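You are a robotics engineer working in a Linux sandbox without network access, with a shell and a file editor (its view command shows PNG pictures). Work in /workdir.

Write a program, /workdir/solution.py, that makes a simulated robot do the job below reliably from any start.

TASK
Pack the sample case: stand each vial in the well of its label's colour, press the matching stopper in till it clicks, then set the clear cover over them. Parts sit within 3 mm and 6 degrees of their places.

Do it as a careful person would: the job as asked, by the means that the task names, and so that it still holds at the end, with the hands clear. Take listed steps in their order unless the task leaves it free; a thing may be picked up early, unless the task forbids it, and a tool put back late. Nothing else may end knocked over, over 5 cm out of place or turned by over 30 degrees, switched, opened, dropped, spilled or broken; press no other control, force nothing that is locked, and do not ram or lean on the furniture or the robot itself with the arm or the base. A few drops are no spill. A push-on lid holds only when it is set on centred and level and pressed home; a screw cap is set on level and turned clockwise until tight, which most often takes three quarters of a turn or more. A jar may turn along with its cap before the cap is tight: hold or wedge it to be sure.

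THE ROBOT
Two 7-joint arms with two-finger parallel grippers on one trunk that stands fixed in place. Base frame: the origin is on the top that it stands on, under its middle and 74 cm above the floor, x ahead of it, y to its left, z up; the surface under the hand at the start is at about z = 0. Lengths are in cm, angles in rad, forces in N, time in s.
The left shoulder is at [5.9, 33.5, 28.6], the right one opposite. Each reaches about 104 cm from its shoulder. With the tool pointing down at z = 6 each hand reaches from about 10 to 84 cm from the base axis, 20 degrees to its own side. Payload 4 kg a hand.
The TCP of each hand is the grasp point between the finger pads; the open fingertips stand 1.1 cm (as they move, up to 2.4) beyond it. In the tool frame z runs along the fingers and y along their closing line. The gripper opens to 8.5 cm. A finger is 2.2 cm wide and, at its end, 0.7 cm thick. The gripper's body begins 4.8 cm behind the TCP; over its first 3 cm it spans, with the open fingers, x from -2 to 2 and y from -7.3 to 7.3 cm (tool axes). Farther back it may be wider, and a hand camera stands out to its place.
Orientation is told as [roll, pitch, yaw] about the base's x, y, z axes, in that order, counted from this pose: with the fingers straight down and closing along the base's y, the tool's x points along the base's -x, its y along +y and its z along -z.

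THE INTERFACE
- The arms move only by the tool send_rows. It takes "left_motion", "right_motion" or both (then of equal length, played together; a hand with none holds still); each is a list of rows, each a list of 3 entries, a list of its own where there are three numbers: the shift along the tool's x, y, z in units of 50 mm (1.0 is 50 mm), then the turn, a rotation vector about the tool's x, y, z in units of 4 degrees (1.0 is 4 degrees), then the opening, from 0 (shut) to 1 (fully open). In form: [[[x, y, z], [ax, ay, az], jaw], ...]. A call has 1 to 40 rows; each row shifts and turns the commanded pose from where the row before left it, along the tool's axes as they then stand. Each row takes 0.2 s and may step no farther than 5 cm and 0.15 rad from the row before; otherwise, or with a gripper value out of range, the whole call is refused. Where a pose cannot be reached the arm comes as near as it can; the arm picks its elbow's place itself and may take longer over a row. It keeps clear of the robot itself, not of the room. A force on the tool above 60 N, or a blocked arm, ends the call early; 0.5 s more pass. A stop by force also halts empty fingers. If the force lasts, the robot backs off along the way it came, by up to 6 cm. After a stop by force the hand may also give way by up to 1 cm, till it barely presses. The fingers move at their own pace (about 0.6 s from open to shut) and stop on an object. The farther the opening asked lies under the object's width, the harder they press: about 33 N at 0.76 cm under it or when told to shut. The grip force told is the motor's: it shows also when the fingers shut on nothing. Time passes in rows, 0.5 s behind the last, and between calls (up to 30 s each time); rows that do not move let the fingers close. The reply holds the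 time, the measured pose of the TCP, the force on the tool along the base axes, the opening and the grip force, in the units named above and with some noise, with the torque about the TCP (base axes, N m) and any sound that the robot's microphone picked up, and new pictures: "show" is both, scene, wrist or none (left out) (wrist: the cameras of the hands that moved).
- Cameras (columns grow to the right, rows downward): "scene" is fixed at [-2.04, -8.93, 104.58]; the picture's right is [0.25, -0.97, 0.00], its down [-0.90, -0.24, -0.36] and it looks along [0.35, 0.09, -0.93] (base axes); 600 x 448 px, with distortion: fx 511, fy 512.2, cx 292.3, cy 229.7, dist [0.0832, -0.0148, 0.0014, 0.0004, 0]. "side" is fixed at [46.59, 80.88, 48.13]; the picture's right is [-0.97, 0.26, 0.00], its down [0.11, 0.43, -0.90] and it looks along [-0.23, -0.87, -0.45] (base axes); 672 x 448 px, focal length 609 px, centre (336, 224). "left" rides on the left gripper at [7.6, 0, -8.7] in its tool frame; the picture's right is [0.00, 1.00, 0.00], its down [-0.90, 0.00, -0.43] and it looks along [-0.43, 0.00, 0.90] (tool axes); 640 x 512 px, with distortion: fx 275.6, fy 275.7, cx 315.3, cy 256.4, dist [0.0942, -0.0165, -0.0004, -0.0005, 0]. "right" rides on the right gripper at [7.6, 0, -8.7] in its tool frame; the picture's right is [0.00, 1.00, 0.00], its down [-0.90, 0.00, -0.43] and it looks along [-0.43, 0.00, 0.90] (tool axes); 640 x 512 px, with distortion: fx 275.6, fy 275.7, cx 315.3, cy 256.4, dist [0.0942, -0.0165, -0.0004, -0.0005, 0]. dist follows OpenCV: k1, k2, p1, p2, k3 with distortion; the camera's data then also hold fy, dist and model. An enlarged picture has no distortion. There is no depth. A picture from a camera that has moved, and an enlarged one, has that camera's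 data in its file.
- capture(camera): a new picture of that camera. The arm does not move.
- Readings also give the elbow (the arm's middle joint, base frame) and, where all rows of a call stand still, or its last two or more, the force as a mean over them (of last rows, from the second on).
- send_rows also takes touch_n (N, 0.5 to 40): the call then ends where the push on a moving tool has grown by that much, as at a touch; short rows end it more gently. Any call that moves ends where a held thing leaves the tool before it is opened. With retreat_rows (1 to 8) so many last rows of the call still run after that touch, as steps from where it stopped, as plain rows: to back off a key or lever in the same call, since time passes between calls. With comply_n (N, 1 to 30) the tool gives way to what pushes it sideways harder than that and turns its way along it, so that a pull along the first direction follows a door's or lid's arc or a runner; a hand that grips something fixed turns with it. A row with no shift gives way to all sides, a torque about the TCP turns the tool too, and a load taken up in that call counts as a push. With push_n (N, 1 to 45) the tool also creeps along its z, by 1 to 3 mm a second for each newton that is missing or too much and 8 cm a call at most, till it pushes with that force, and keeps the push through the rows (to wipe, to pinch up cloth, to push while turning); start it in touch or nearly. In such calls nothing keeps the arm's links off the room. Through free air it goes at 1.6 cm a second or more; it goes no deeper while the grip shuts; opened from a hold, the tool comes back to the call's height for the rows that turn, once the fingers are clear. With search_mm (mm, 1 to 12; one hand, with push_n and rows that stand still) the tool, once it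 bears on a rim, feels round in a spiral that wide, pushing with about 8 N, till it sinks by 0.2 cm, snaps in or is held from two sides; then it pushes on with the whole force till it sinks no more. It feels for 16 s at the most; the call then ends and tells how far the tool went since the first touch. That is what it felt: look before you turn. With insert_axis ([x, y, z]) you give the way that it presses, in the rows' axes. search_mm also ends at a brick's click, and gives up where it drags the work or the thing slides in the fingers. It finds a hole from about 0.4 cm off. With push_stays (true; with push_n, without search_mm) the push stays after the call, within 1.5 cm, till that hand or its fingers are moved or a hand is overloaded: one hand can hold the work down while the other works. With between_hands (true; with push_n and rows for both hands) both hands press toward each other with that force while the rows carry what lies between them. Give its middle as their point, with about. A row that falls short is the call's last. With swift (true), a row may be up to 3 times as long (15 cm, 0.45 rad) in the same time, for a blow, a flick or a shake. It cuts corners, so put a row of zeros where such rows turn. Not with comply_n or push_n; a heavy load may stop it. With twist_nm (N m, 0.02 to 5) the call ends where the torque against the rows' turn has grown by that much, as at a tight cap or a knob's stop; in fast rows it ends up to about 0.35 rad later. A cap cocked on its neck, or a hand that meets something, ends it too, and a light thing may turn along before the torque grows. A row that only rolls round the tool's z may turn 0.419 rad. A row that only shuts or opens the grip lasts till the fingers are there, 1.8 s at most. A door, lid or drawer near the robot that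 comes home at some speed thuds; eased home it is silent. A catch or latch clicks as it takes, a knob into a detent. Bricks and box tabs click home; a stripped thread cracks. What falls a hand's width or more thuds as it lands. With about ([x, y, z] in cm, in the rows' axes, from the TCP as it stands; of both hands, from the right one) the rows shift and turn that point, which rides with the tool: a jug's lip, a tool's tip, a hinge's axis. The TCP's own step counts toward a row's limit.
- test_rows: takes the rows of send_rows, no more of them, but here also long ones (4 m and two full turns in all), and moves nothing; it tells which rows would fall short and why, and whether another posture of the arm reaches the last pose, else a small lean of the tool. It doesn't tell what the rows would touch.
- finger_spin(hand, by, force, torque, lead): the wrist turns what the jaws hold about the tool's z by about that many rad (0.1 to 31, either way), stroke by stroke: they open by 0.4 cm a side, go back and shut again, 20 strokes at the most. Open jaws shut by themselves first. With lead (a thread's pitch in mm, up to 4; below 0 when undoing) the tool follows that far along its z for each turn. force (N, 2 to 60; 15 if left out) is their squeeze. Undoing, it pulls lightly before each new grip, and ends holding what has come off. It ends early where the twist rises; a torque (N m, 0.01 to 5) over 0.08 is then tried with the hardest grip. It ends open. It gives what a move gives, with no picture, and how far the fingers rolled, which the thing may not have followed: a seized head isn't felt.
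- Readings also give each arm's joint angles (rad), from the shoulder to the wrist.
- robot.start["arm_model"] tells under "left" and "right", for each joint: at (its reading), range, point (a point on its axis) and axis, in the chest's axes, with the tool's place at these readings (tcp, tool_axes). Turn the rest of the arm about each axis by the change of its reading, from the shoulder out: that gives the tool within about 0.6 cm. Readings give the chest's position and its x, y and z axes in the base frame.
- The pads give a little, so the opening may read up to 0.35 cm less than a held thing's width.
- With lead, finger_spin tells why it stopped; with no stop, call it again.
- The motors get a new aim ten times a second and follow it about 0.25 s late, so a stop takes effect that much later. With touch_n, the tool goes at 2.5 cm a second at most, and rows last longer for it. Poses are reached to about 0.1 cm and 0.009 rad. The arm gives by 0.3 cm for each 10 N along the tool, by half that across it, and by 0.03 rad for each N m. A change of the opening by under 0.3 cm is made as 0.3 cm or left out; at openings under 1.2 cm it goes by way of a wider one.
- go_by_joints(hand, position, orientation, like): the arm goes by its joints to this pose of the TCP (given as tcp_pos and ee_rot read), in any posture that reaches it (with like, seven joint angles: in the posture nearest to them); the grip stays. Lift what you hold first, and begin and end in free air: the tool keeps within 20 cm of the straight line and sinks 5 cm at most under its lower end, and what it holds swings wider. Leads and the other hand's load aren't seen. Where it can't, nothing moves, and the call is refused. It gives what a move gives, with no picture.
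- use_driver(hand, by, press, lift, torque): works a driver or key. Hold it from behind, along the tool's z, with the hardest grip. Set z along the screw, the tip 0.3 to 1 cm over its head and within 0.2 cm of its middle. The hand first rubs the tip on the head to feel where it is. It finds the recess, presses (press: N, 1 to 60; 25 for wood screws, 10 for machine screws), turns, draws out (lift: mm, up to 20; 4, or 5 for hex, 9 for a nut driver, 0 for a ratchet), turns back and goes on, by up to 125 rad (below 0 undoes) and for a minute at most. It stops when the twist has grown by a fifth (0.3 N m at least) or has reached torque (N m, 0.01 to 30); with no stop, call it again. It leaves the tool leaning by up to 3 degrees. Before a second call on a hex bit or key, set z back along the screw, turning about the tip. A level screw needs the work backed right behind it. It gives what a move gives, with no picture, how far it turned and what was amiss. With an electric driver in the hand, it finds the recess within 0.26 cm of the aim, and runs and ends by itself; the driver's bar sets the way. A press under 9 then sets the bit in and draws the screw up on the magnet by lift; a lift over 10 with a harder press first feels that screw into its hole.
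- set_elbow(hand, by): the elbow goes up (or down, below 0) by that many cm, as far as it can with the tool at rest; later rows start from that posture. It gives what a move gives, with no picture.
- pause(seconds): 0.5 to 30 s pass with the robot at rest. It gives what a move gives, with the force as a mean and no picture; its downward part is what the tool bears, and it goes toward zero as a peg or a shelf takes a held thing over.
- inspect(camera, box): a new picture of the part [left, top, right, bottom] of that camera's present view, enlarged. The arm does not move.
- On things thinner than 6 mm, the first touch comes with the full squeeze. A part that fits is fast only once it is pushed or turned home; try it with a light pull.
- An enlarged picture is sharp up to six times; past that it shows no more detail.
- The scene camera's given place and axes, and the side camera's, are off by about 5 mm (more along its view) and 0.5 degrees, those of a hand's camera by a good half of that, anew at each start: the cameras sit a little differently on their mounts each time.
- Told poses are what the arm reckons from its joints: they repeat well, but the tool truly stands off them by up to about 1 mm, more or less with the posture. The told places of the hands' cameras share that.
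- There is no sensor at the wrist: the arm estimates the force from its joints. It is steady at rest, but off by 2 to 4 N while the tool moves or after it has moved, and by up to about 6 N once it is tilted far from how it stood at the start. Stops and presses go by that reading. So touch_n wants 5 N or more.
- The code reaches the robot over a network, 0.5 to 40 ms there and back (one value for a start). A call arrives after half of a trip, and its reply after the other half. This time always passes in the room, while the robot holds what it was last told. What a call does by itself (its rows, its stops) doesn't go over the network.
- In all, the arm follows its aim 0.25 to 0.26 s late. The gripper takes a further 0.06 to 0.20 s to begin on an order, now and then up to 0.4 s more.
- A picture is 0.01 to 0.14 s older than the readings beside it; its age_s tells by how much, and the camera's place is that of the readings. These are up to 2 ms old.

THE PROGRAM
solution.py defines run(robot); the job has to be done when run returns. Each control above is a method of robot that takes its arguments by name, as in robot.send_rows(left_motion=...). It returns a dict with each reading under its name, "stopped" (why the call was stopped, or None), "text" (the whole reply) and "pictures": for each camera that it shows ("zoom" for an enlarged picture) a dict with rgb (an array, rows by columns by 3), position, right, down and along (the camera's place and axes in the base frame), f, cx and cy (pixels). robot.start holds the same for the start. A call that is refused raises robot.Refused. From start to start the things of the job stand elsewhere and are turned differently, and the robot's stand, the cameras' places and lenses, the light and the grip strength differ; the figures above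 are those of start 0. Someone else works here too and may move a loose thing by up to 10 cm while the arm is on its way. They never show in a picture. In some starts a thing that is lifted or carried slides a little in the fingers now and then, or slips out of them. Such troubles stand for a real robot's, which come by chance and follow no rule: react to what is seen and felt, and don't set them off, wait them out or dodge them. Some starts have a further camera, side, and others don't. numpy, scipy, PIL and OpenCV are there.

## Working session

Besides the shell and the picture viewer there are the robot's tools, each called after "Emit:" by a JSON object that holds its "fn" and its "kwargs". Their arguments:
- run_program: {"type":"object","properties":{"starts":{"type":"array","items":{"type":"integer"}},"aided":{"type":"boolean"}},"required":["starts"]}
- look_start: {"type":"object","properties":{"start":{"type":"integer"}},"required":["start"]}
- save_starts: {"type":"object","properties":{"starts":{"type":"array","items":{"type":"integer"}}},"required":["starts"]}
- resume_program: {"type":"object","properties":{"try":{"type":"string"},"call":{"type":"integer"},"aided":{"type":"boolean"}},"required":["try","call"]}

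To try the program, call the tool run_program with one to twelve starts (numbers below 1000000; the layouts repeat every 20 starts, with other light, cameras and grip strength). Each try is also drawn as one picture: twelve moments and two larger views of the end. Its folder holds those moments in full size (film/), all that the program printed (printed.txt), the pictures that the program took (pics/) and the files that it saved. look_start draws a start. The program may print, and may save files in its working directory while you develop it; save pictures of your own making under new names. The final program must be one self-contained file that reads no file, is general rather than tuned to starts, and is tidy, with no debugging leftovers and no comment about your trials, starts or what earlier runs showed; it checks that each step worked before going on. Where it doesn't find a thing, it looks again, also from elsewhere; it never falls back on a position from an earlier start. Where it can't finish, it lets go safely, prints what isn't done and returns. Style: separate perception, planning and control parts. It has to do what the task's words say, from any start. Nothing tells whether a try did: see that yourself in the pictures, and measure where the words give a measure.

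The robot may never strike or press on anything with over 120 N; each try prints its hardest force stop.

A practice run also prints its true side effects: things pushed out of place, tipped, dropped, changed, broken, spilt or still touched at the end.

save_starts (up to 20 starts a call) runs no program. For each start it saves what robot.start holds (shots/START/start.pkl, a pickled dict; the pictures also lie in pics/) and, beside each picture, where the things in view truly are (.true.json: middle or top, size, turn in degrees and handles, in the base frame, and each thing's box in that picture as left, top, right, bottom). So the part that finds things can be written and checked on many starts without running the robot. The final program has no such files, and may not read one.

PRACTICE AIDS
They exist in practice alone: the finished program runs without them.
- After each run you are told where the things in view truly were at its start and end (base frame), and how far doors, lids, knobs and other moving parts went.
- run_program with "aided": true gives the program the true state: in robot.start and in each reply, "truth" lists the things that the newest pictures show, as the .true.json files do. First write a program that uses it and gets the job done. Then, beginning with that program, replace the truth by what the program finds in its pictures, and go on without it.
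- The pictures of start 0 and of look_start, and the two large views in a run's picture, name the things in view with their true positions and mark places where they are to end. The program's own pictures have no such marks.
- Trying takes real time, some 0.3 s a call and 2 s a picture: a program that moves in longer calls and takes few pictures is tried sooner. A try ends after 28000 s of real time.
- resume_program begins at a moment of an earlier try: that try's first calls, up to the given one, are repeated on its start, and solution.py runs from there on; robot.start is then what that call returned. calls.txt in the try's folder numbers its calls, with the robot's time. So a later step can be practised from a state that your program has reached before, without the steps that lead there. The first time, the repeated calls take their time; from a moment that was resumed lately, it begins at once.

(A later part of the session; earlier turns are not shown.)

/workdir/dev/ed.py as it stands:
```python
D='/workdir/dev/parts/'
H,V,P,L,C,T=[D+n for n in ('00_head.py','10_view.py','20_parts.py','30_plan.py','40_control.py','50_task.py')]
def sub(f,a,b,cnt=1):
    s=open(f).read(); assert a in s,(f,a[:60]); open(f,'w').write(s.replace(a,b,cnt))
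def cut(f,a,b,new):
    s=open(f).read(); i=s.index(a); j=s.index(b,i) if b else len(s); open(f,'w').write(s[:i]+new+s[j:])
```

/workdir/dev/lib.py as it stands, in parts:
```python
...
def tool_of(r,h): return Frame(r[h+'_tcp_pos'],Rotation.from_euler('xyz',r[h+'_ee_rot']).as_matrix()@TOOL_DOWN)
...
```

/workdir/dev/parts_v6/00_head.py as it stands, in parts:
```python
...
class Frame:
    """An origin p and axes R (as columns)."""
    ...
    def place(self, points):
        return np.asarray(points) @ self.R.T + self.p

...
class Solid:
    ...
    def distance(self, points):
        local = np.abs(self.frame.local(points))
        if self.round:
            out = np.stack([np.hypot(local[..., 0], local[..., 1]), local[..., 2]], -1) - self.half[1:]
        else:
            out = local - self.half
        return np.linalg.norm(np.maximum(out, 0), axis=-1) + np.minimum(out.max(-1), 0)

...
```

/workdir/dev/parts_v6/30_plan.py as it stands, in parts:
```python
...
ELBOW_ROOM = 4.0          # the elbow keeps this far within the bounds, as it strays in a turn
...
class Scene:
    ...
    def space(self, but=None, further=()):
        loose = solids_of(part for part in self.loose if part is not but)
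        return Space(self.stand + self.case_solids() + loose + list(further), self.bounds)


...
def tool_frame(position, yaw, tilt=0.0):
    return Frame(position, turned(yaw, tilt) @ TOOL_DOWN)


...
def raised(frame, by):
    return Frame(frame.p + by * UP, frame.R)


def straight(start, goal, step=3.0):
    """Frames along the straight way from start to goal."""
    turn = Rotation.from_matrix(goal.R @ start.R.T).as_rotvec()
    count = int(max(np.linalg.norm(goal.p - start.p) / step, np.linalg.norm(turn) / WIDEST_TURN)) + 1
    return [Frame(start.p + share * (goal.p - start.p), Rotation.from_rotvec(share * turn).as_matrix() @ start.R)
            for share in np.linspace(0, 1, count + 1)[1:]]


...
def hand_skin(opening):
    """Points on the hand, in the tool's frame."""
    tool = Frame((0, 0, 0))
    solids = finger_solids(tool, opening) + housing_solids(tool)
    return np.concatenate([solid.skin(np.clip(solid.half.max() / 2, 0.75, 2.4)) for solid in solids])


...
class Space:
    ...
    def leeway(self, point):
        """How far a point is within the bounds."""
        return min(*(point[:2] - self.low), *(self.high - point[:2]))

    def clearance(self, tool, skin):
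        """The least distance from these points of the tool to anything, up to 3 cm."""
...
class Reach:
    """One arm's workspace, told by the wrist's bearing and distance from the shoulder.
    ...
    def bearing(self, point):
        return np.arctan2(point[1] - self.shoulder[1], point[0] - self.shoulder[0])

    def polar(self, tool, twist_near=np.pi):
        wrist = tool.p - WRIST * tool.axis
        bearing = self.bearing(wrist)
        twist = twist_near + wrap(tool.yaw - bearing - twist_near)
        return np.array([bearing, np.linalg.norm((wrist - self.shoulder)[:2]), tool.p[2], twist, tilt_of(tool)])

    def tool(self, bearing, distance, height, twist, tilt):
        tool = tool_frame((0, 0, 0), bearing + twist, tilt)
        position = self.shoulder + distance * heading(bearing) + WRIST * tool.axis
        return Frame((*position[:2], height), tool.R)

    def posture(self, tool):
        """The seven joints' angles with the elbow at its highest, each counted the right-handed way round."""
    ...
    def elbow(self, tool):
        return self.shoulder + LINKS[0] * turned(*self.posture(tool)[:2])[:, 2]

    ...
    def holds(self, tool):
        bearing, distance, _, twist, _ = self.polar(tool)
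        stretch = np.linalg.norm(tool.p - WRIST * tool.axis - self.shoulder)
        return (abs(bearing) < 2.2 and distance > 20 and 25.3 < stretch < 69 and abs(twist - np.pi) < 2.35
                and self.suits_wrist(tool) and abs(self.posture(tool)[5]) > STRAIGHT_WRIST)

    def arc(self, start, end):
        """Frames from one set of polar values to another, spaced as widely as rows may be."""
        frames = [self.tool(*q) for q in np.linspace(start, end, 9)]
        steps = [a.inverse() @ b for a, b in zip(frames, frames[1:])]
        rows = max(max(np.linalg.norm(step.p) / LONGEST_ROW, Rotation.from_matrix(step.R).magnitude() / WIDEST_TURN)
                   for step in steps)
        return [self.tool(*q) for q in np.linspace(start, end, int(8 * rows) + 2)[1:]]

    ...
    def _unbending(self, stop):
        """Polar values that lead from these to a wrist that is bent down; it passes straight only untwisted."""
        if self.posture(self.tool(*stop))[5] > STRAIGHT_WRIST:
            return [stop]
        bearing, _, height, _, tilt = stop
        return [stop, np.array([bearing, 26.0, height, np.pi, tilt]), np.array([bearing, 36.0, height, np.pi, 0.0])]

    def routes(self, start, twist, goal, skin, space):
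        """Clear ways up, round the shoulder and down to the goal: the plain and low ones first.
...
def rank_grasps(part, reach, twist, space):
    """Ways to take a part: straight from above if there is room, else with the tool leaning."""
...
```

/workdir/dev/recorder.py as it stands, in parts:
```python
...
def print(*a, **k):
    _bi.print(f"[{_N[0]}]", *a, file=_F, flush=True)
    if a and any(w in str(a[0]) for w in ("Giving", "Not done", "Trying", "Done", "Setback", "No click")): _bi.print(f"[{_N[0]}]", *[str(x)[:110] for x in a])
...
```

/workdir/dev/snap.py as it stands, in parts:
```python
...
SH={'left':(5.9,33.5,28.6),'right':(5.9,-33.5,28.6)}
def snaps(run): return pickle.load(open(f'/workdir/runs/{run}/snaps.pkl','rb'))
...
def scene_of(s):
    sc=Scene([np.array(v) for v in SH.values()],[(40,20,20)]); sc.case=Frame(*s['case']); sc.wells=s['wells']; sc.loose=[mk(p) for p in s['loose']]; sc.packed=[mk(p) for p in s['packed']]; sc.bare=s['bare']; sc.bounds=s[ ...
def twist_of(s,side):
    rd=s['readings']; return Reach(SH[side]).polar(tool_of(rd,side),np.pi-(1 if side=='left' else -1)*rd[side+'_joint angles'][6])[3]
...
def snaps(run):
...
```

View /workdir/runs/019_start25/film.png

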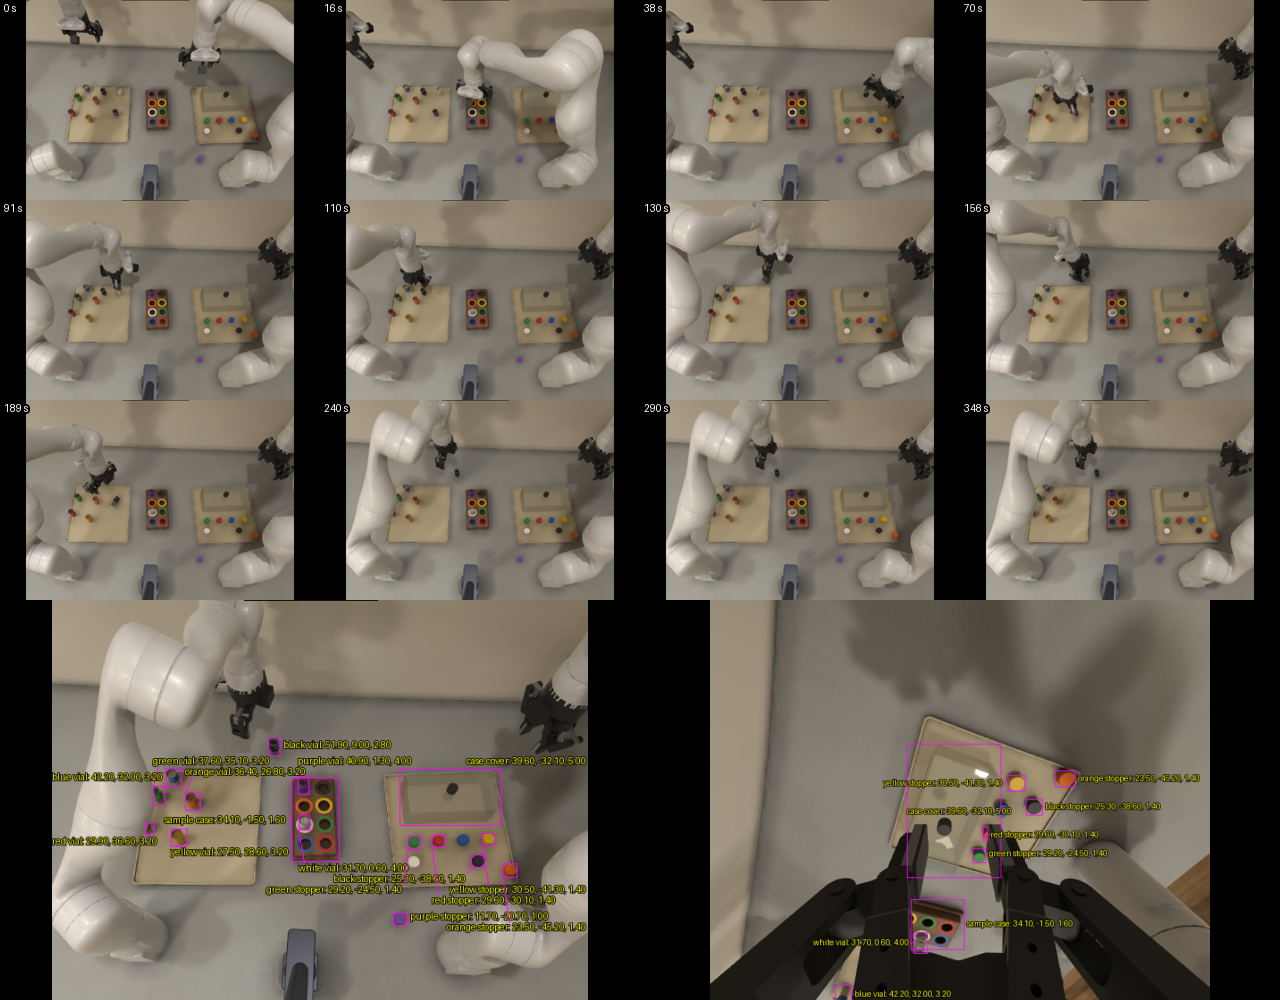

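```bash
cd /workdir; sed -n 200,504p dev/parts/30_plan.py
```

```text
class Reach:
    """One arm's workspace, told by the wrist's bearing and distance from the shoulder.

    The twist is the tool's yaw less that bearing; the last joint is in mid-range at a twist of pi.
    """

    def __init__(self, shoulder):
        self.shoulder = np.array(shoulder, float)

    def bearing(self, point):
        return np.arctan2(point[1] - self.shoulder[1], point[0] - self.shoulder[0])

    def polar(self, tool, twist_near=np.pi):
        wrist = tool.p - WRIST * tool.axis
        bearing = self.bearing(wrist)
        twist = twist_near + wrap(tool.yaw - bearing - twist_near)
        return np.array([bearing, np.linalg.norm((wrist - self.shoulder)[:2]), tool.p[2], twist, tilt_of(tool)])

    def tool(self, bearing, distance, height, twist, tilt):
        tool = tool_frame((0, 0, 0), bearing + twist, tilt)
        position = self.shoulder + distance * heading(bearing) + WRIST * tool.axis
        return Frame((*position[:2], height), tool.R)

    def posture(self, tool):
        """The seven joints' angles with the elbow at its highest, each counted the right-handed way round."""
        wrist = tool.p - WRIST * tool.axis - self.shoulder
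        stretch, bearing = np.linalg.norm(wrist), np.arctan2(wrist[1], wrist[0])
        corners = np.arccos(np.clip((stretch ** 2 + LINKS ** 2 - LINKS[::-1] ** 2) / (2 * stretch * LINKS), -1, 1))
        lean, dip = np.arccos(wrist[2] / stretch) + corners * (-1, 1)
        hand = turned(bearing, dip).T @ tool.R
        way = -1 if hand[0, 2] < np.cos(2.0) * abs(hand[1, 2]) else 1          # the wrist bends down or up
        return np.array([bearing, lean, 0.0, dip - lean, np.arctan2(way * hand[1, 2], way * hand[0, 2]),
                         np.arctan2(way * np.hypot(*hand[:2, 2]), hand[2, 2]),
                         np.arctan2(-way * hand[2, 1], way * hand[2, 0])])

    def elbow(self, tool):
        return self.shoulder + LINKS[0] * turned(*self.posture(tool)[:2])[:, 2]

    def suits_wrist(self, tool, slack=0.0):
        """Whether the wrist is clear of its stops, and of where it may flip over."""
        roll, bend, spin = self.posture(tool)[4:]
        return (np.abs([roll, bend, spin]) - slack < (1.55 if bend > STRAIGHT_WRIST else 0.7, 2.0, 2.35)).all()

    def holds(self, tool):
        bearing, distance, _, twist, _ = self.polar(tool)
        stretch = np.linalg.norm(tool.p - WRIST * tool.axis - self.shoulder)
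        return (abs(bearing) < 2.2 and distance > 20 and 25.3 < stretch < 69 and abs(twist - np.pi) < 2.35
                and self.suits_wrist(tool) and abs(self.posture(tool)[5]) > STRAIGHT_WRIST)

    def arc(self, start, end):
        """Frames from one set of polar values to another, spaced as widely as rows may be."""
        frames = [self.tool(*q) for q in np.linspace(start, end, 9)]
        steps = [a.inverse() @ b for a, b in zip(frames, frames[1:])]
        rows = max(max(np.linalg.norm(step.p) / LONGEST_ROW, Rotation.from_matrix(step.R).magnitude() / WIDEST_TURN)
                   for step in steps)
        return [self.tool(*q) for q in np.linspace(start, end, int(8 * rows) + 2)[1:]]

    def stages(self, start, path):
        """Cuts a path into slices that fit into a call and twist the hand little: the elbow strays as it twists."""
        twists = np.unwrap([self.polar(frame)[3] for frame in [start] + path])
        first = 0
        for last in range(1, len(path) + 1):
            twisted = abs(twists[last] - twists[first]) > 1.2 and abs(twists[-1] - twists[last]) > 0.3
            if twisted or last in (first + 40, len(path)):
                yield slice(first, last)
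                first = last

    def _unbending(self, stop):
        """Polar values that lead from these to a wrist that is bent down; it passes straight only untwisted."""
        if self.posture(self.tool(*stop))[5] > STRAIGHT_WRIST:
            return [stop]
        bearing, _, height, _, tilt = stop
        return [stop, np.array([bearing, 26.0, height, np.pi, tilt]), np.array([bearing, 36.0, height, np.pi, 0.0])]

    def routes(self, start, twist, goal, skin, space):
        """Clear ways up, round the shoulder and down to the goal: the plain and low ones first.

        A way that is not plain does its swing, its stretch or its twist before or after the rest.
        """
        sag = max(-(skin @ frame.R[2]).min() for frame in (start, goal))
        lowest = max(CRUISE_FLOOR + sag, min(start.p[2], goal.p[2]))
        needed = min(0.8, space.clearance(start, skin) - 0.1, space.clearance(goal, skin) - 0.1)
        elbow_room = min(ELBOW_ROOM, space.leeway(self.elbow(start)) - 1.0)
        slack = 0.4 if self.suits_wrist(start, 0.3) else np.inf

        def passable(frame):
            return (self.suits_wrist(frame, slack) and space.leeway(self.elbow(frame)) > elbow_room
                    and space.clearance(frame, skin) > needed)

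        for swing, stretch, turn in sorted(product((0.5, 0, 1), repeat=3), key=lambda shares: -shares.count(0.5)):
            for level in lowest + np.array([0.0, 2.0, 5.0, 11.0]):
                first, last = (self._unbending(self.polar(raised(frame, max(level - frame.p[2], 0.0)), twist_near))
                               for frame, twist_near in ((start, twist), (goal, np.pi)))
                via = first[-1] + (last[-1] - first[-1]) * (swing, stretch, 0.5, turn, turn)
                stops = first + ([] if swing == stretch == turn else [via]) + last[::-1]
                legs = [straight(start, self.tool(*stops[0])), *map(self.arc, stops, stops[1:]),
                        straight(self.tool(*stops[-1]), goal)]
                if all(map(passable, chain(*legs))):
                    yield [frame for leg in legs for frame in (leg + leg[-1:] if len(leg) > 1 else leg)]
                    break


YAWS = np.arange(0, 2 * np.pi, np.pi / 18)


def grasp_pose(part, yaw, tilt):
    """The tool's frame with the pads on the part. On a low part they go as deep as they can."""
    point = part.frame.place(GRIP_HEIGHTS[part.kind] * UP)
    if part.fallen:
        level = Frame(point, turned(yaw))
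        skin = level.local(part_skin(part.kind, part.frame))
        middle = level.place((0.0, (skin[:, 1].min() + skin[:, 1].max()) / 2, 0.0))
        return corner_pose(middle, min(1.05, -skin[:, 2].min() - 0.2), yaw, tilt)
    if part.kind == "stopper":
        return corner_pose(point, min(0.45, point[2] - TRAY_RIM) + 0.45 * abs(np.sin(tilt)), yaw, tilt)
    return tool_frame(point, yaw, tilt) @ Frame((0.0, 0.0, (1.0 if part.kind == "vial" else 0.6) - FINGERTIP))


def corner_pose(point, depth, yaw, tilt):
    """The tool's frame with the pads on a point and the fingertips' lower corner this far below it."""
    side = -1.0 if tilt < 0 else 1.0
    back = min(1.1 * np.cos(tilt), 0.4 * depth / max(abs(np.tan(tilt)), 1e-3))
    corner = point + side * back * heading(yaw) - depth * UP
    return tool_frame(corner, yaw, tilt) @ Frame((1.1 * side, 0.0, -FINGERTIP))


def opening_for(part, yaw):
    """How far the fingers open to reach round a part."""
    width = np.ptp(part_skin(part.kind, part.frame) @ turned(yaw)[:, 1]) if part.fallen else 0.0
    return max(WORK_OPENING, round(width + 0.9, 1))


def grip_between(tool, part):
    """The grip that the pads give on a part; one that stands is centred by them."""
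    grip = tool.inverse() @ part.frame
    return grip if part.fallen else Frame(grip.p * (1, 0, 1), grip.R)


def seating_pose(seat, grip, yaw):
    """The tool's frame that stands the held part at the seat, turned to this yaw."""
    return Frame(seat.p, turned(yaw)) @ grip.inverse()


def resting_tilt(grip):
    """The tool's best tilt for setting a held part down, and about how many right angles it then is from upright.

    A part is let go near one of its steady postures: on its foot, on its side or on its head.
    """
    tilts = np.arange(-0.62, 0.96, 0.02)
    leans = np.arccos(np.clip(grip.axis[0] * np.sin(tilts) - grip.axis[2] * np.cos(tilts), -1, 1))
    turns = np.interp(leans, (0, 0.25, 0.5, 1.0, 1.57, 1.85, 2.3, 2.85, np.pi),
                      (0, 0.25, 1.6, 1.1, 1.0, 1.2, 2.4, 2.1, 2.0)) + 0.1 * np.abs(tilts)
    return tilts[turns.argmin()], turns.min()


def rank_poses(poses, reach, twist, space, extra_cost, opening=WORK_OPENING):
    """The poses that the arm reaches with its hand clear, the best first, each with its cost."""
    ranked, skin = [], hand_skin(opening)
    for tool in filter(reach.holds, poses):
        clearance = min(space.clearance(tool, skin), tool.place(skin[skin[:, 2] < -3])[:, 2].min() - TRAY_RIM)
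        leeway = space.leeway(reach.elbow(tool)) - ELBOW_ROOM
        if clearance > 0.05 and leeway > 0:
            new_twist = reach.polar(tool)[3]
            cost = 4 * max(0.9 - clearance, 0) + 0.15 * max(8 - leeway, 0)
            cost += 0.1 * abs(new_twist - twist) + 0.05 * (new_twist - np.pi) ** 2
            ranked.append((cost + extra_cost(tool), tool))
    return by_cost(ranked)


def by_cost(entries):
    return sorted(entries, key=lambda entry: entry[0])


def rank_grasps(part, reach, twist, space):
    """Ways to take a part: straight from above if there is room, else with the tool leaning."""
    if part.fallen:
        return rank_pickups(part, reach, twist, space)
    ranked = []
    for lean in (0.0, 0.15, 0.3, 0.45, 0.6, 0.75):
        if ranked and ranked[0][0] < 5 * lean + 0.5:
            break
        yaws = part.frame.yaw + np.arange(4) * np.pi / 2 if part.kind == "cover" else YAWS
        poses = [grasp_pose(part, yaw, tilt) for yaw in yaws for tilt in {lean, -lean}]
        ranked = by_cost(ranked + rank_poses(poses, reach, twist, space, lambda tool: 5 * lean))
    return ranked


def rank_pickups(part, reach, twist, space):
    """Ways to take a fallen part: a tool that leans toward its top can turn it up, any other can move it."""
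    def work_left(tool):
        return 3.0 * resting_tilt(grip_between(tool, part))[1] + 0.5 * (tilt_of(tool) < -0.3)

    turns = np.arange(4) * np.pi / 2 if part.kind == "vial" else YAWS[::3]
    ranked = []
    for skew in (0.0, 0.17, -0.17):
        if ranked and skew > 0:
            break
        for yaw in np.arctan2(part.frame.axis[1], part.frame.axis[0]) + turns + skew:
            poses = [grasp_pose(part, yaw, tilt) for tilt in np.linspace(-0.62, 0.95, 14)]
            ranked += rank_poses(poses, reach, twist, space, work_left, opening_for(part, yaw))
    return by_cost(ranked)


def rank_restings(part, grip, spots, reach, twist, space):
    """Ways to set a held part down at a free spot, as far upright as can be and handy to take again."""
    def crampedness(spot):
        outlying = max(abs(spot[0] - 34) - 8, 0) + max(abs(spot[1]) - 32, 0)
        room = space.clearance(Frame(spot), level_circles(UP, (2.0, 4.5, 7.0), 16)[0])
        return 0.2 * outlying - 0.6 * room + 0.03 * np.linalg.norm(spot - part.frame.p)

    def handiness(tool):
        return min([20.0] + [cost for cost, _ in rank_grasps(Part(part.kind, tool @ grip, []), reach, twist, space)])

    free = [spot for spot in spots * (1, 1, 0) if space.clearance(Frame(spot), level_circles(UP, (2, 4), 12)[0]) > 1.2]
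    tilt = resting_tilt(grip)[0]
    held = tool_frame((0, 0, 0), 0.0, tilt) @ grip
    base = np.append(held.place(MIDDLES[part.kind] * UP)[:2], part_skin(part.kind, held)[:, 2].min())
    poses = (tool_frame(spot + TRAY_FLOOR * UP - turned(yaw) @ base, yaw, tilt)
             for spot, yaw in product(sorted(free, key=crampedness)[::2], YAWS[::3]))
    ranked = rank_poses(islice(filter(reach.holds, poses), 150), reach, twist, space,
                        lambda tool: crampedness(tool.p * (1, 1, 0)), FULL_OPENING)
    return by_cost((cost + handiness(tool), tool) for cost, tool in ranked[:24])


def rank_cover_restings(cover, grip, scene, reach, twist):
    """Ways to set the held cover down where the table is flat, near by but well away from the other parts."""
    def awkwardness(tool):
        gap = min([25.0] + [np.linalg.norm(tool.p - part.frame.p) for part in scene.loose])
        return 0.05 * np.linalg.norm(tool.p - cover.frame.p) - 0.2 * gap

    def suits(frame):
        under = (np.abs(frame.local(TABLE)[:, :2]) < (8.0, 3.5)).all(1)
        return scene.bare[under].all() and space.clearance(frame, surroundings) > 2.9

    space, surroundings = scene.space(), part_skin("cover", Frame((0, 0, 0))) * (1.2, 1.5, 1.0)
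    frames = (Frame(spot, turned(yaw)) for spot, yaw in product(TABLE[scene.bare] * (1, 1, 0), YAWS[::3]))
    poses = [seating_pose(frame, grip, frame.yaw) for frame in filter(suits, frames)]
    return rank_poses(poses, reach, twist, space, awkwardness)


def rank_seatings(kind, seat, grip, case, reach, twist, space):
    """Ways to seat the held part; those are better that bring the camera over the case."""
    def poor_view(tool):
        return 0.06 * np.linalg.norm((tool.place(CAMERA_SEAT) - case.p)[:2])

    yaws = seat.yaw + np.array([0, np.pi]) if kind == "cover" else YAWS
    return rank_poses([seating_pose(seat, grip, yaw) for yaw in yaws], reach, twist, space, poor_view)


def rank_presses(top, reach, twist, space):
    """Ways to set the shut fingertips on a point."""
    return rank_poses([tool_frame(top + FINGERTIP * UP, yaw) for yaw in YAWS], reach, twist, space, lambda tool: 0.0)


def viewpoints(reach, target, twist, height, slant=0.25):
    """Poses that show the target from a camera at this height, those nearest to this twist first."""
    for tilt, change in product((0.0, -0.25, -0.5), (0.0, 0.4, -0.4, 0.8, -0.8)):
        yaw = reach.bearing(target) + twist + change
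        eye = np.append(target[:2], height) - height * np.tan(max(slant, 0.25 - 0.8 * tilt)) * heading(yaw)
        tool = tool_frame(eye, yaw, tilt)
        tool = Frame(eye - tool.R @ CAMERA_SEAT, tool.R)
        if reach.holds(tool):
            yield tool


def lookouts(reach):
    """Poses all over an arm's workspace from which to look at the table."""
    grid = product(np.arange(-1.9, 2.0, 0.32), (26.5, 36, 47), (21.0,), np.linspace(0.9, 5.4, 7), (0.0, -0.45))
    return [tool for tool in (reach.tool(*q) for q in grid) if reach.holds(tool)]


def slants_in(view):
    """How slantwise a view shows each point of TABLE; not a number where it doesn't show well."""
    rays = view.camera.p - TABLE
    slants = rays[:, :2] / rays[:, 2:]
    shows = view.sees(level_circles(TABLE, (1.5,), 4)[0]).all(1) & (np.linalg.norm(slants, axis=1) < 1.05)
    return np.where(shows[:, None], slants, np.nan)


class Search:
    """Keeps account of the sides from which the table round a focus has been seen."""

    def __init__(self, focus, spread):
        self.worth = self._round(focus, spread)
        self.seen = []

    @staticmethod
    def _round(place, spread):
        return np.exp(-0.5 * (np.linalg.norm(TABLE[:, :2] - place[:2], axis=1) / spread) ** 2)

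    def _fresh(self, slants):
        fresh = np.isfinite(slants[..., 0])
        for seen in self.seen:
            fresh &= ~(np.linalg.norm(slants - seen, axis=-1) < 0.4)
        return fresh

    def note(self, view):
        slants = slants_in(view)
        self.worth = self.worth * np.where(self._fresh(slants), 0.45, 1.0)
        self.seen.append(slants)

    def gains(self, slants, leads):
        """What views with these slants are worth; more if they show the places where something was sighted."""
        return self._fresh(slants) @ sum((4 * self._round(lead, 2.0) for lead in leads), self.worth)
```

```bash
cd /workdir; awk -F'[][]' '$2>=78' runs/019_start25/log.txt | cut -c1-200 | head -70; cat dev/t_way2.py; cat dev/snap.py; cat dev/recorder.py
```

```text
[78]   locate [40.99 23.94  0.37] 0.9 2
[79]   grasp left [40.99 23.94  5.77] 2.79 0.0 2.22 -0.05
[81]   grip 2.39 (array([ 0.03,  0.08, -0.07, -0.01]), 0.77)
[83]    stopped: stopped in row 11 (left hand): the held thing left the tool; the commanded pose is now the measured one
[83]    heard: thud
[83] Setback: the left arm was stopped on its way.
[87]   stray [50.6 14.6  1.4] [ 0.93 -0.37 -0.01] 0.66
[95]   unwind left [0.874, 0.332, 0.744, 1.997, -0.862, 0.831, -1.56] [ 0.3   0.28  0.    1.98 -0.58  0.67 -1.83] [45.52  9.9  21.07]
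[96]      -> left [0.307, 0.283, 0.01, 1.979, -0.581, 0.665, -1.827] [17.29, 29.99, 68.99] [45.53  9.87 21.11]
[99]   examine 3 (array([50.74, 14.63,  1.29]), array([ 0.92, -0.38,  0.01])) 8.9
[99] found vial [('black', 0.0), ('red', 30.0)]
[99] black vial 144.2 3.13
[102]   relocate [-0.   -0.07 -0.16] [ 0.93 -0.35  0.05] 0.81
[104]   relocate [-0.04 -0.08 -0.09] [ 0.93 -0.36  0.04] 0.84
[105]   grasp left [50.99 15.21  2.86] -1.96 -0.26 1.09 0.02
[108]   rest 24
[109]   set down [37.  18.2  3.4] -2.1 -0.0 0.41 [ 0.87 -0.5   0.02]
[114]   look left [40. 22. 21.] 3.1 -0.0 0
[117]   stray [37.2 18.1  1.4] [ 0.87 -0.49  0.01] 0.69
[125]   elbow left [-0.086, 0.529, -0.897, 2.042, 0.555, 0.833, 0.756] [26.6, 35.58, 65.2] [35.85 13.89 13.33]
[126]      -> left [0.3, 0.386, -0.339, 2.056, 0.182, 0.73, 1.14] [21.09, 28.89, 67.6] [35.85 13.89 13.33]
[127]   examine 3 (array([37.14, 18.21,  1.66]), array([ 0.87, -0.5 ,  0.01])) 10.7
[127] found vial [('black', 0.0), ('red', 30.0)]
[127] black vial 198.8 0.91
[130]   relocate [ 0.   -0.   -0.03] [ 0.87 -0.5   0.02] 0.76
[132]   relocate [-0.02 -0.   -0.02] [ 0.87 -0.5   0.02] 0.72
[133]   grasp left [39.13 17.06  3.27] 2.62 -0.62 2.82 -0.01
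[136]   rest 24
[137]   set down [50.6  9.8  5.1] 2.62 0.94 0.04 [ 0. -0.  1.]
[142]   stray [51.8  9.1  2.9] [-0.    0.02 -1.  ] 0.75
[145]   unwind right [0.3, 0.195, 0.658, 1.765, -0.122, 1.22, -0.757] [-0.24  0.18  0.    1.75  0.01  1.21 -0.91] [ 41.99 -41.94  28.05]
[146]      -> right [-0.208, 0.18, 0.042, 1.747, -0.002, 1.211, -0.897] [13.29, -35.09, 69.98] [ 42.   -41.96  28.02]
[150]   examine 1 (array([52.01,  9.  ,  2.83]), array([-0.,  0.,  1.])) 14.2
[150] found vial [('black', 0.0), ('white', 23.8)]
[150] yellow vial 260.3 0.87
[152] Setback: no hand gets to the yellow vial.
[152] orange vial 272.3 0.12
[154] Setback: no hand gets to the orange vial.
[154] blue vial 282.7 0.12
[156] Setback: no hand gets to the blue vial.
[156] green vial 293.0 0.12
[158] Setback: no hand gets to the green vial.
[158] red vial 303.5 0.87
[160] Setback: no hand gets to the red vial.
[160] black vial 313.8 0.13
[162] Setback: no hand gets to the black vial.
[162] white stopper 324.5 0.82
[162] Setback: no hand gets to the white stopper.
[162] purple stopper 324.5 1.12
[164] Setback: no hand gets to the purple stopper.
[164] Trying again: the left arm found no way.
[164] Trying again: the left arm found no way.
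[166] Not done: red vial, orange vial, yellow vial, green vial, blue vial, black vial, red stopper, orange stopper, yellow stopper, green stopper, blue stopper, purple stopper, white stopper, black st
from snap import *
def arm_solids(rd,side):
    tool=tool_of(rd,side); sh=np.array(SH[side])
    return finger_solids(tool,rd[side+'_opening'])+housing_solids(tool)+[cylinder(along(rd[side+'_elbow']-sh,sh),6.5,0,LINKS[0])]
def why(re,sp,skin,frames):
    for i,f in enumerate(frames):
        ds=[s.distance(f.place(skin)).min() for s in sp.solids]
        print('   ',i,f.p.round(1),round(min(ds),2),int(np.argmin(ds)),'/',len(ds),round(sp.leeway(re.elbow(f)),1),re.posture(f)[4:].round(2))
if __name__=='__main__':
  run=sys.argv[1]; S=snaps(run); R=load(run)
  for (n,tag),s in S.items():
    if tag=='set_down' and str(n) in sys.argv[2:]:
        sc=scene_of(s); side,p,grip=s['arm']; part=mk(p); re=Reach(SH[side]); tool=tool_of(s['readings'],side); tw=twist_of(s,side)
        o='left' if side=='right' else 'right'
        print('other elbow',s['readings'][o+'_elbow'],s['readings'][o+'_joint angles'])
        sp=sc.space(further=arm_solids(s['readings'],o)); skin=np.concatenate([hand_skin(2.5),part_skin(part.kind,grip)])
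        rk=rank_seatings(part.kind,sc.seat(part),grip,sc.case,re,tw,sc.space()); print(n,part,re.polar(tool),len(rk),sc.seat(part).p)
        for c,pose in rk[:4]:
            g=raised(pose,SEAT_HOVERS[part.kind]); r=next(re.routes(tool,tw,g,skin,sp),None)
            print(round(c,2),re.polar(pose),round(sp.clearance(g,skin),2),r and len(r))
        why(re,sp,skin,[raised(tool,h) for h in (0,3,6,9,12,15)])
        print([ (x[0],x[2] if isinstance(x[2],str) else [k for k in x[2] if k!='pictures'][:3]) for x in R[n-3:n+1]])
from cal import *
SH={'left':(5.9,33.5,28.6),'right':(5.9,-33.5,28.6)}
def snaps(run): return pickle.load(open(f'/workdir/runs/{run}/snaps.pkl','rb'))
def mk(p):
    q=Part(p[0],Frame(p[2],p[3]),p[4]); q.colour=p[1]; return q
def scene_of(s):
    sc=Scene([np.array(v) for v in SH.values()],[(40,20,20)]); sc.case=Frame(*s['case']); sc.wells=s['wells']; sc.loose=[mk(p) for p in s['loose']]; sc.packed=[mk(p) for p in s['packed']]; sc.bare=s['bare']; sc.bounds=s['bounds']; return sc
def twist_of(s,side):
    rd=s['readings']; return Reach(SH[side]).polar(tool_of(rd,side),np.pi-(1 if side=='left' else -1)*rd[side+'_joint angles'][6])[3]
import types as _t
_m=_t.ModuleType('sol'); _m.Frame=Frame; sys.modules['sol']=_m
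_old_snaps=snaps
def snaps(run):
    f=f'/workdir/runs/{run}/notes.pkl'; out={}
    with open(f,'rb') as g:
        while g.peek(1):
            n=pickle.load(g)
            if n[1]=='snap':
                s=n[3]
                if s['arm']: s['arm']=s['arm'][:2]+(Frame(*s['arm'][2]),)
                out[(n[0],n[2])]=s
    return out or _old_snaps(run)


# ---- development recorder (not part of the final program)
import pickle as _pk, builtins as _bi, traceback as _tb, time as _time
_real_run = run
_F = None
_N = [0]
def print(*a, **k):
    _bi.print(f"[{_N[0]}]", *a, file=_F, flush=True)
    if a and any(w in str(a[0]) for w in ("Giving", "Not done", "Trying", "Done", "Setback", "No click")): _bi.print(f"[{_N[0]}]", *[str(x)[:110] for x in a])
def note(*a):
    with open('notes.pkl','ab') as f: _pk.dump((_N[0],)+a,f)
class _Rec:
    def __init__(s, robot):
        s._r = robot; s.start = robot.start; s.Refused = robot.Refused; s._f = open('rec.pkl', 'wb'); s._put('start', {}, robot.start)
    def _put(s, name, kw, r):
        if isinstance(r, dict):
            r = dict(r); r['pictures'] = {c: {**p, 'rgb': cv2.imencode('.png', np.ascontiguousarray(p['rgb']), [cv2.IMWRITE_PNG_COMPRESSION, 1])[1]} for c, p in r.get('pictures', {}).items()}
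        _pk.dump((name, kw, r), s._f); s._f.flush()
    def __getattr__(s, name):
        def call(**kw):
            _N[0] += 1
            try: r = getattr(s._r, name)(**kw)
            except s.Refused as e: s._put(name, kw, str(e)); print('REFUSED', name, e); raise
            s._put(name, kw, r)
            if r.get('stopped') and 'as much as was asked' not in r['stopped']: print('   stopped:', r['stopped'])
            if r.get('heard'): print('   heard:', r['heard'])
            return r
        return call
def run(robot):
    global _F
    _F = open('log.txt', 'w'); np.set_printoptions(suppress=True, linewidth=200); t = _time.time()
    try: _real_run(_Rec(robot))
    except Exception: _bi.print(_tb.format_exc()); _bi.print(_tb.format_exc(), file=_F)
    _bi.print('real', round(_time.time() - t), 'calls', _N[0]); _F.close()
def _snap(pk, tag, arm=None):
    P = lambda p: (p.kind, p.colour, p.frame.p, p.frame.R, p.evidence); sc = pk.scene
    note('snap', tag, dict(case=(sc.case.p, sc.case.R), wells=sc.wells, loose=[P(p) for p in sc.loose], packed=[P(p) for p in sc.packed], bare=sc.bare.copy(), bounds=sc.bounds,
        arm=arm and (arm.side, P(arm.load), (arm.grip.p, arm.grip.R)), readings={k: v for k, v in pk.rig.readings.items() if k != 'pictures'}))
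def _wrapm(name, f):
    o = getattr(Packer, name)
    def w(s, *a): f(s, *a); return o(s, *a)
    setattr(Packer, name, w)
_wrapm('choose', lambda s, k: _snap(s, 'choose')); _wrapm('set_down', lambda s, a: _snap(s, 'set_down', a))
```

```bash
cd /workdir/dev; cat > t_stuck.py <<'E'
from snap import *
def why(re,sp,skin,frames):
    for i,f in enumerate(frames):
        ds=[s.distance(f.place(skin)).min() for s in sp.solids]
        print('   ',i,f.p.round(1),round(min(ds),2),int(np.argmin(ds)),'/',len(ds),round(sp.clearance(f,skin),2),round(sp.leeway(re.elbow(f)),1),re.posture(f)[4:].round(2))
run,call,side=sys.argv[1],int(sys.argv[2]),sys.argv[3]
S=snaps(run); print(list(S))
s=S[(call,'choose')]; sc=scene_of(s); rd=s['readings']; re=Reach(SH[side]); tool=tool_of(rd,side); tw=twist_of(s,side)
print(rd[side+'_joint angles'],rd[side+'_elbow'],tool.p,re.polar(tool),tw,re.posture(tool),re.holds(tool),sc.bounds)
sp=sc.space(); skin=hand_skin(8.5)
why(re,sp,skin,[raised(tool,h) for h in (0,2,5,11)])
print([ [round(x,2) for x in q] for q in re._unbending(re.polar(tool,tw))])
u=re._unbending(re.polar(tool,tw))
if len(u)>1: why(re,sp,skin,re.arc(u[0],u[1])+re.arc(u[1],u[2]))
E
python3 t_stuck.py 019_start25 150 left
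```

```text
[(41, 'choose'), (57, 'choose'), (73, 'choose'), (99, 'choose'), (106, 'set_down'), (127, 'choose'), (134, 'set_down'), (150, 'choose'), (152, 'choose'), (154, 'choose'), (156, 'choose'), (158, 'choose'), (160, 'choose'), (162, 'choose'), (164, 'choose')]
[0.696, 0.681, 0.508, 1.543, -0.37, 1.019, -1.368] [26.87, 16.33, 61.11] [53.1  13.38 13.32] [-0.401 51.456 13.32   4.824 -0.002] 4.823586040993856 [-0.401  0.652  0.     1.519 -0.003  0.975 -1.68 ] True [[ -7.    -62.306]
 [ 60.96   55.   ]]
    0 [53.1 13.4 13.3] 6.7 31 / 32 0.18 31.5 [-0.    0.98 -1.68]
    1 [53.1 13.4 15.3] 8.37 31 / 32 0.18 31.1 [-0.    1.03 -1.68]
    2 [53.1 13.4 18.3] 11.09 31 / 32 0.18 30.7 [-0.    1.11 -1.68]
    3 [53.1 13.4 24.3] 16.82 31 / 32 0.18 29.9 [-0.    1.27 -1.68]
[[np.float64(-0.4), np.float64(51.46), np.float64(13.32), np.float64(4.82), np.float64(-0.0)]]
```

```bash
cd /workdir/dev; cat >> t_stuck.py <<'E'
print('opening',rd[side+'_opening'])
skin=hand_skin(round(rd[side+'_opening'],1))
spot=np.array([42,42,28.]); goal=tool_frame(spot,re.bearing(spot)+np.pi+0.9)
print(sp.clearance(tool,skin), sp.clearance(goal,skin), re.polar(goal))
r=next(re.routes(tool,tw,goal,skin,sp),None); print(r and len(r))
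for p in sc.loose:
    if p.kind=='vial':
        rk=rank_grasps(p,re,tw,sc.space(but=p)); g=raised(rk[0][1],7.0); r=next(re.routes(tool,tw,g,skin,sp),None); print(p,re.polar(g).round(2),r and len(r))
E
python3 t_stuck.py 019_start25 150 left | tail -10; sed -n 143,150p ../runs/019_start25/calls.txt
```

```text
[[np.float64(-0.4), np.float64(51.46), np.float64(13.32), np.float64(4.82), np.float64(-0.0)]]
opening 8.53
0.17835555320696983 3.0 [ 0.231 37.087 28.     4.042  0.   ]
None
yellow vial [-0.03 24.08 12.74  4.22 -0.15] None
orange vial [-0.22 31.27 12.74  4.06  0.  ] None
blue vial [-0.04 36.4  12.77  4.06  0.  ] None
green vial [ 0.05 31.74 12.52  4.13  0.  ] None
red vial [ 0.29 26.8  12.71  4.07 -0.15] None
black vial [-0.49 52.22 12.48  4.68  0.  ] None
143 236.2 s test_rows
144 239.5 s send_rows
145 239.5 s inspect
146 246.5 s go_by_joints
147 246.5 s test_rows
148 249.0 s send_rows
149 257.8 s test_rows
150 260.3 s send_rows
```

```bash
cd /workdir/dev; cat >> t_stuck.py <<'E'
a=re.polar(tool,tw); b=re.polar(goal); 
for sh in [(0,1,0),(0,1,1),(0,.5,0),(0,0,1)]:
    via=a+(b-a)*(sh[0],sh[1],.5,sh[2],sh[2]); print(sh,[round(sp.clearance(f,skin),2) for f in re.arc(a,via)+re.arc(via,b)])
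print([round(sp.clearance(f,skin),2) for f in straight(tool,re.tool(*a))], tool.R.round(3), re.tool(*a).R.round(3), re.tool(*a).p, tool.p)
E
python3 t_stuck.py 019_start25 150 left | tail -10
```

```text
black vial [-0.49 52.22 12.48  4.68  0.  ] None
(0, 1, 0) [3.0, 3.0, 3.0, 3.0, 3.0, 3.0, 3.0, 3.0, 3.0, 3.0]
(0, 1, 1) [np.float64(2.41), 3.0, 3.0, 3.0, 3.0, 3.0, 3.0, 3.0, 3.0, 3.0, 3.0, 3.0]
(0, 0.5, 0) [np.float64(2.25), 3.0, 3.0, 3.0, 3.0, 3.0, 3.0, 3.0, 3.0, 3.0]
(0, 0, 1) [np.float64(0.21), np.float64(-0.4), np.float64(-0.91), np.float64(-1.27), np.float64(-1.48), np.float64(-1.91), np.float64(-1.46), np.float64(-0.74), np.float64(0.17), np.float64(1.39), np.float64(2.91), 3.0, 3.0, 3.0, 3.0]
[np.float64(0.05)] [[ 0.286  0.958 -0.005]
 [ 0.958 -0.286 -0.   ]
 [-0.002 -0.005 -1.   ]] [[ 0.286  0.958 -0.001]
 [ 0.958 -0.286 -0.002]
 [-0.002  0.    -1.   ]] [53.249 13.336 13.32 ] [53.1  13.38 13.32]
```

```bash
cd /workdir/dev; cat > t_escape.py <<'E'
from snap import *
import time
run=sys.argv[1]; N=int(sys.argv[2]); rng=np.random.default_rng(int(sys.argv[3]))
S=snaps(run); s=list(S.values())[2]; sc=scene_of(s); bad=0; t=time.time()
for n in range(N):
    side=('left','right')[n%2]; sign=1 if side=='left' else -1; re=Reach(SH[side]); sp=sc.space()
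    while True:
        op=rng.choice([3.6,8.5]); skin=hand_skin(op)
        q=(rng.uniform(-2.2,2.2),rng.uniform(20,62),rng.uniform(10,22),rng.uniform(0.8,5.5),rng.choice([0,0,0,-.25,-.5,-.75,.3,.6,.9]))
        tool=re.tool(*q)
        if re.holds(tool) and 0.05<sp.clearance(tool,skin)<0.5 and sp.leeway(re.elbow(tool))>ELBOW_ROOM and tool.place(skin)[:,2].min()>7: break
    tool=tool@Frame(rng.normal(0,.06,3),Rotation.from_rotvec(rng.normal(0,.005,3)).as_matrix())
    spot=np.array([42,42*sign,28.]); ok=False
    for tw in (np.pi,np.pi+.9,np.pi-.9):
        if next(re.routes(tool,q[3],tool_frame(spot,re.bearing(spot)+tw),skin,sp),None): ok=True; break
    if not ok:
        bad+=1; ds=[x.distance(tool.place(skin)).min() for x in sp.solids]
        print(side,np.round(q,2),tool.p.round(1),round(sp.clearance(tool,skin),2),int(np.argmin(ds)),round(min(ds),2),re.posture(tool)[4:].round(2))
print(bad,'of',N,round(time.time()-t),'s')
E
timeout 500 python3 t_escape.py 019_start25 200 1 | tail -30
```

```text
left [ 0.57 25.54 15.05  2.2   0.  ] [27.4 47.4 15.1] -0.03 31 8.79 [-0.01  0.69  0.96]
left [-1.72 45.2  19.66  4.17  0.  ] [ -0.7 -11.3  19.7] 0.2 4 3.82 [ 0.01  1.05 -1.04]
right [-1.75 22.69 16.18  0.81  0.  ] [  1.7 -55.8  16.1] 0.31 1 8.75 [-0.    0.72  2.32]
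right [-1.74 25.52 11.74  2.61 -0.75] [ 15.2 -42.6  11.8] 0.19 1 1.18 [0.46 0.9  0.11]
left [ 0.33 42.   10.59  2.71  0.  ] [45.6 47.1 10.6] 0.24 30 8.52 [-0.01  0.72  0.46]
left [ 0.35 43.01 10.    2.09  0.  ] [46.3 48.  10. ] 0.38 30 10.86 [-0.    0.74  1.06]
right [-1.62 21.56 16.2   1.12  0.  ] [  4.8 -55.   16.1] 0.18 1 9.11 [0.   0.73 2.02]
left [-0.79 21.77 15.14  3.18 -0.5 ] [10.4 28.1 15.2] 0.5 0 0.5 [-0.02  0.99 -0.04]
left [-1.74 32.54 13.77  3.51  0.9 ] [  5.2 -22.5  13.8] 0.26 4 0.26 [-0.47 -0.65  0.16]
right [-1.01 22.91 14.44  1.99  0.  ] [ 18.  -52.8  14.6] 0.09 1 10.03 [-0.    0.66  1.16]
left [ 0.09 42.67 17.87  3.99  0.3 ] [53.8 44.9 17.8] 0.42 29 18.4 [ 0.35  0.74 -1.09]
right [-1.71 22.68 15.64  0.85  0.  ] [  2.6 -56.1  15.7] 0.24 1 8.95 [-0.01  0.7   2.32]
right [-1.74 21.77 21.1   0.89  0.  ] [  2.2 -55.   21.1] 0.56 1 8.15 [-0.01  0.94  2.27]
left [-0.36 46.96 12.85  1.48 -0.25] [53.1 23.8 12.9] 0.61 26 7.77 [0.32 0.86 1.46]
left [-1.3  57.9  19.66  1.19  0.6 ] [  4.3 -20.3  19.8] 0.46 1 0.46 [-0.56  1.43  2.12]
15 of 200 27 s
```

```bash
cd /workdir/dev; python3 - <<'E'
from ed import *
sub(L,"""        needed = min(0.8, space.clearance(start, skin) - 0.1, space.clearance(goal, skin) - 0.1)
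""","""        needed = min(0.9, *(space.clearance(end, skin) for end in (start, self.tool(*self.polar(start)), goal))) - 0.1
""")
E
cat lib.py; timeout 500 python3 t_escape.py 019_start25 400 1 | tail -30
```

```text
import glob,os,sys
_d=os.path.dirname(os.path.abspath(__file__))
for _f in sorted(glob.glob(_d+'/parts/*.py')):
    exec(compile(open(_f).read(),_f,'exec'))
def note(*a): pass
np.set_printoptions(precision=3,suppress=True,linewidth=170)
def tool_of(r,h): return Frame(r[h+'_tcp_pos'],Rotation.from_euler('xyz',r[h+'_ee_rot']).as_matrix()@TOOL_DOWN)
def save(name,rgb,scale=1): cv2.imwrite('/workdir/view/'+name,cv2.resize(np.clip(rgb,0,255).astype(np.uint8)[...,::-1],None,fx=scale,fy=scale,interpolation=cv2.INTER_CUBIC))
def dots(img,px,col,scale=1,r=1):
    for p in np.reshape(px,(-1,2)):
        if np.abs(p).max()<5000: cv2.circle(img,(int(round(((p[0]+.5)*scale-.5)*16)),int(round(((p[1]+.5)*scale-.5)*16))),int(16*r),col,-1,cv2.LINE_AA,4)
def big(v,scale=2,gain=1.3): return cv2.resize(np.clip(v.rgb*gain,0,255).astype(np.uint8),None,fx=scale,fy=scale,interpolation=cv2.INTER_CUBIC)
right [-1.75 22.69 16.18  0.81  0.  ] [  1.7 -55.8  16.1] 0.31 1 8.75 [-0.    0.72  2.32]
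right [-1.74 25.52 11.74  2.61 -0.75] [ 15.2 -42.6  11.8] 0.19 1 1.18 [0.46 0.9  0.11]
right [-1.62 21.56 16.2   1.12  0.  ] [  4.8 -55.   16.1] 0.18 1 9.11 [0.   0.73 2.02]
left [-1.74 32.54 13.77  3.51  0.9 ] [  5.2 -22.5  13.8] 0.26 4 0.26 [-0.47 -0.65  0.16]
right [-1.71 22.68 15.64  0.85  0.  ] [  2.6 -56.1  15.7] 0.24 1 8.95 [-0.01  0.7   2.32]
right [-1.74 21.77 21.1   0.89  0.  ] [  2.2 -55.   21.1] 0.56 1 8.15 [-0.01  0.94  2.27]
right [-1.71 22.65 10.07  2.12 -0.25] [  9.8 -52.9  10. ] 0.44 1 6.75 [0.41 0.55 0.66]
7 of 400 33 s
```

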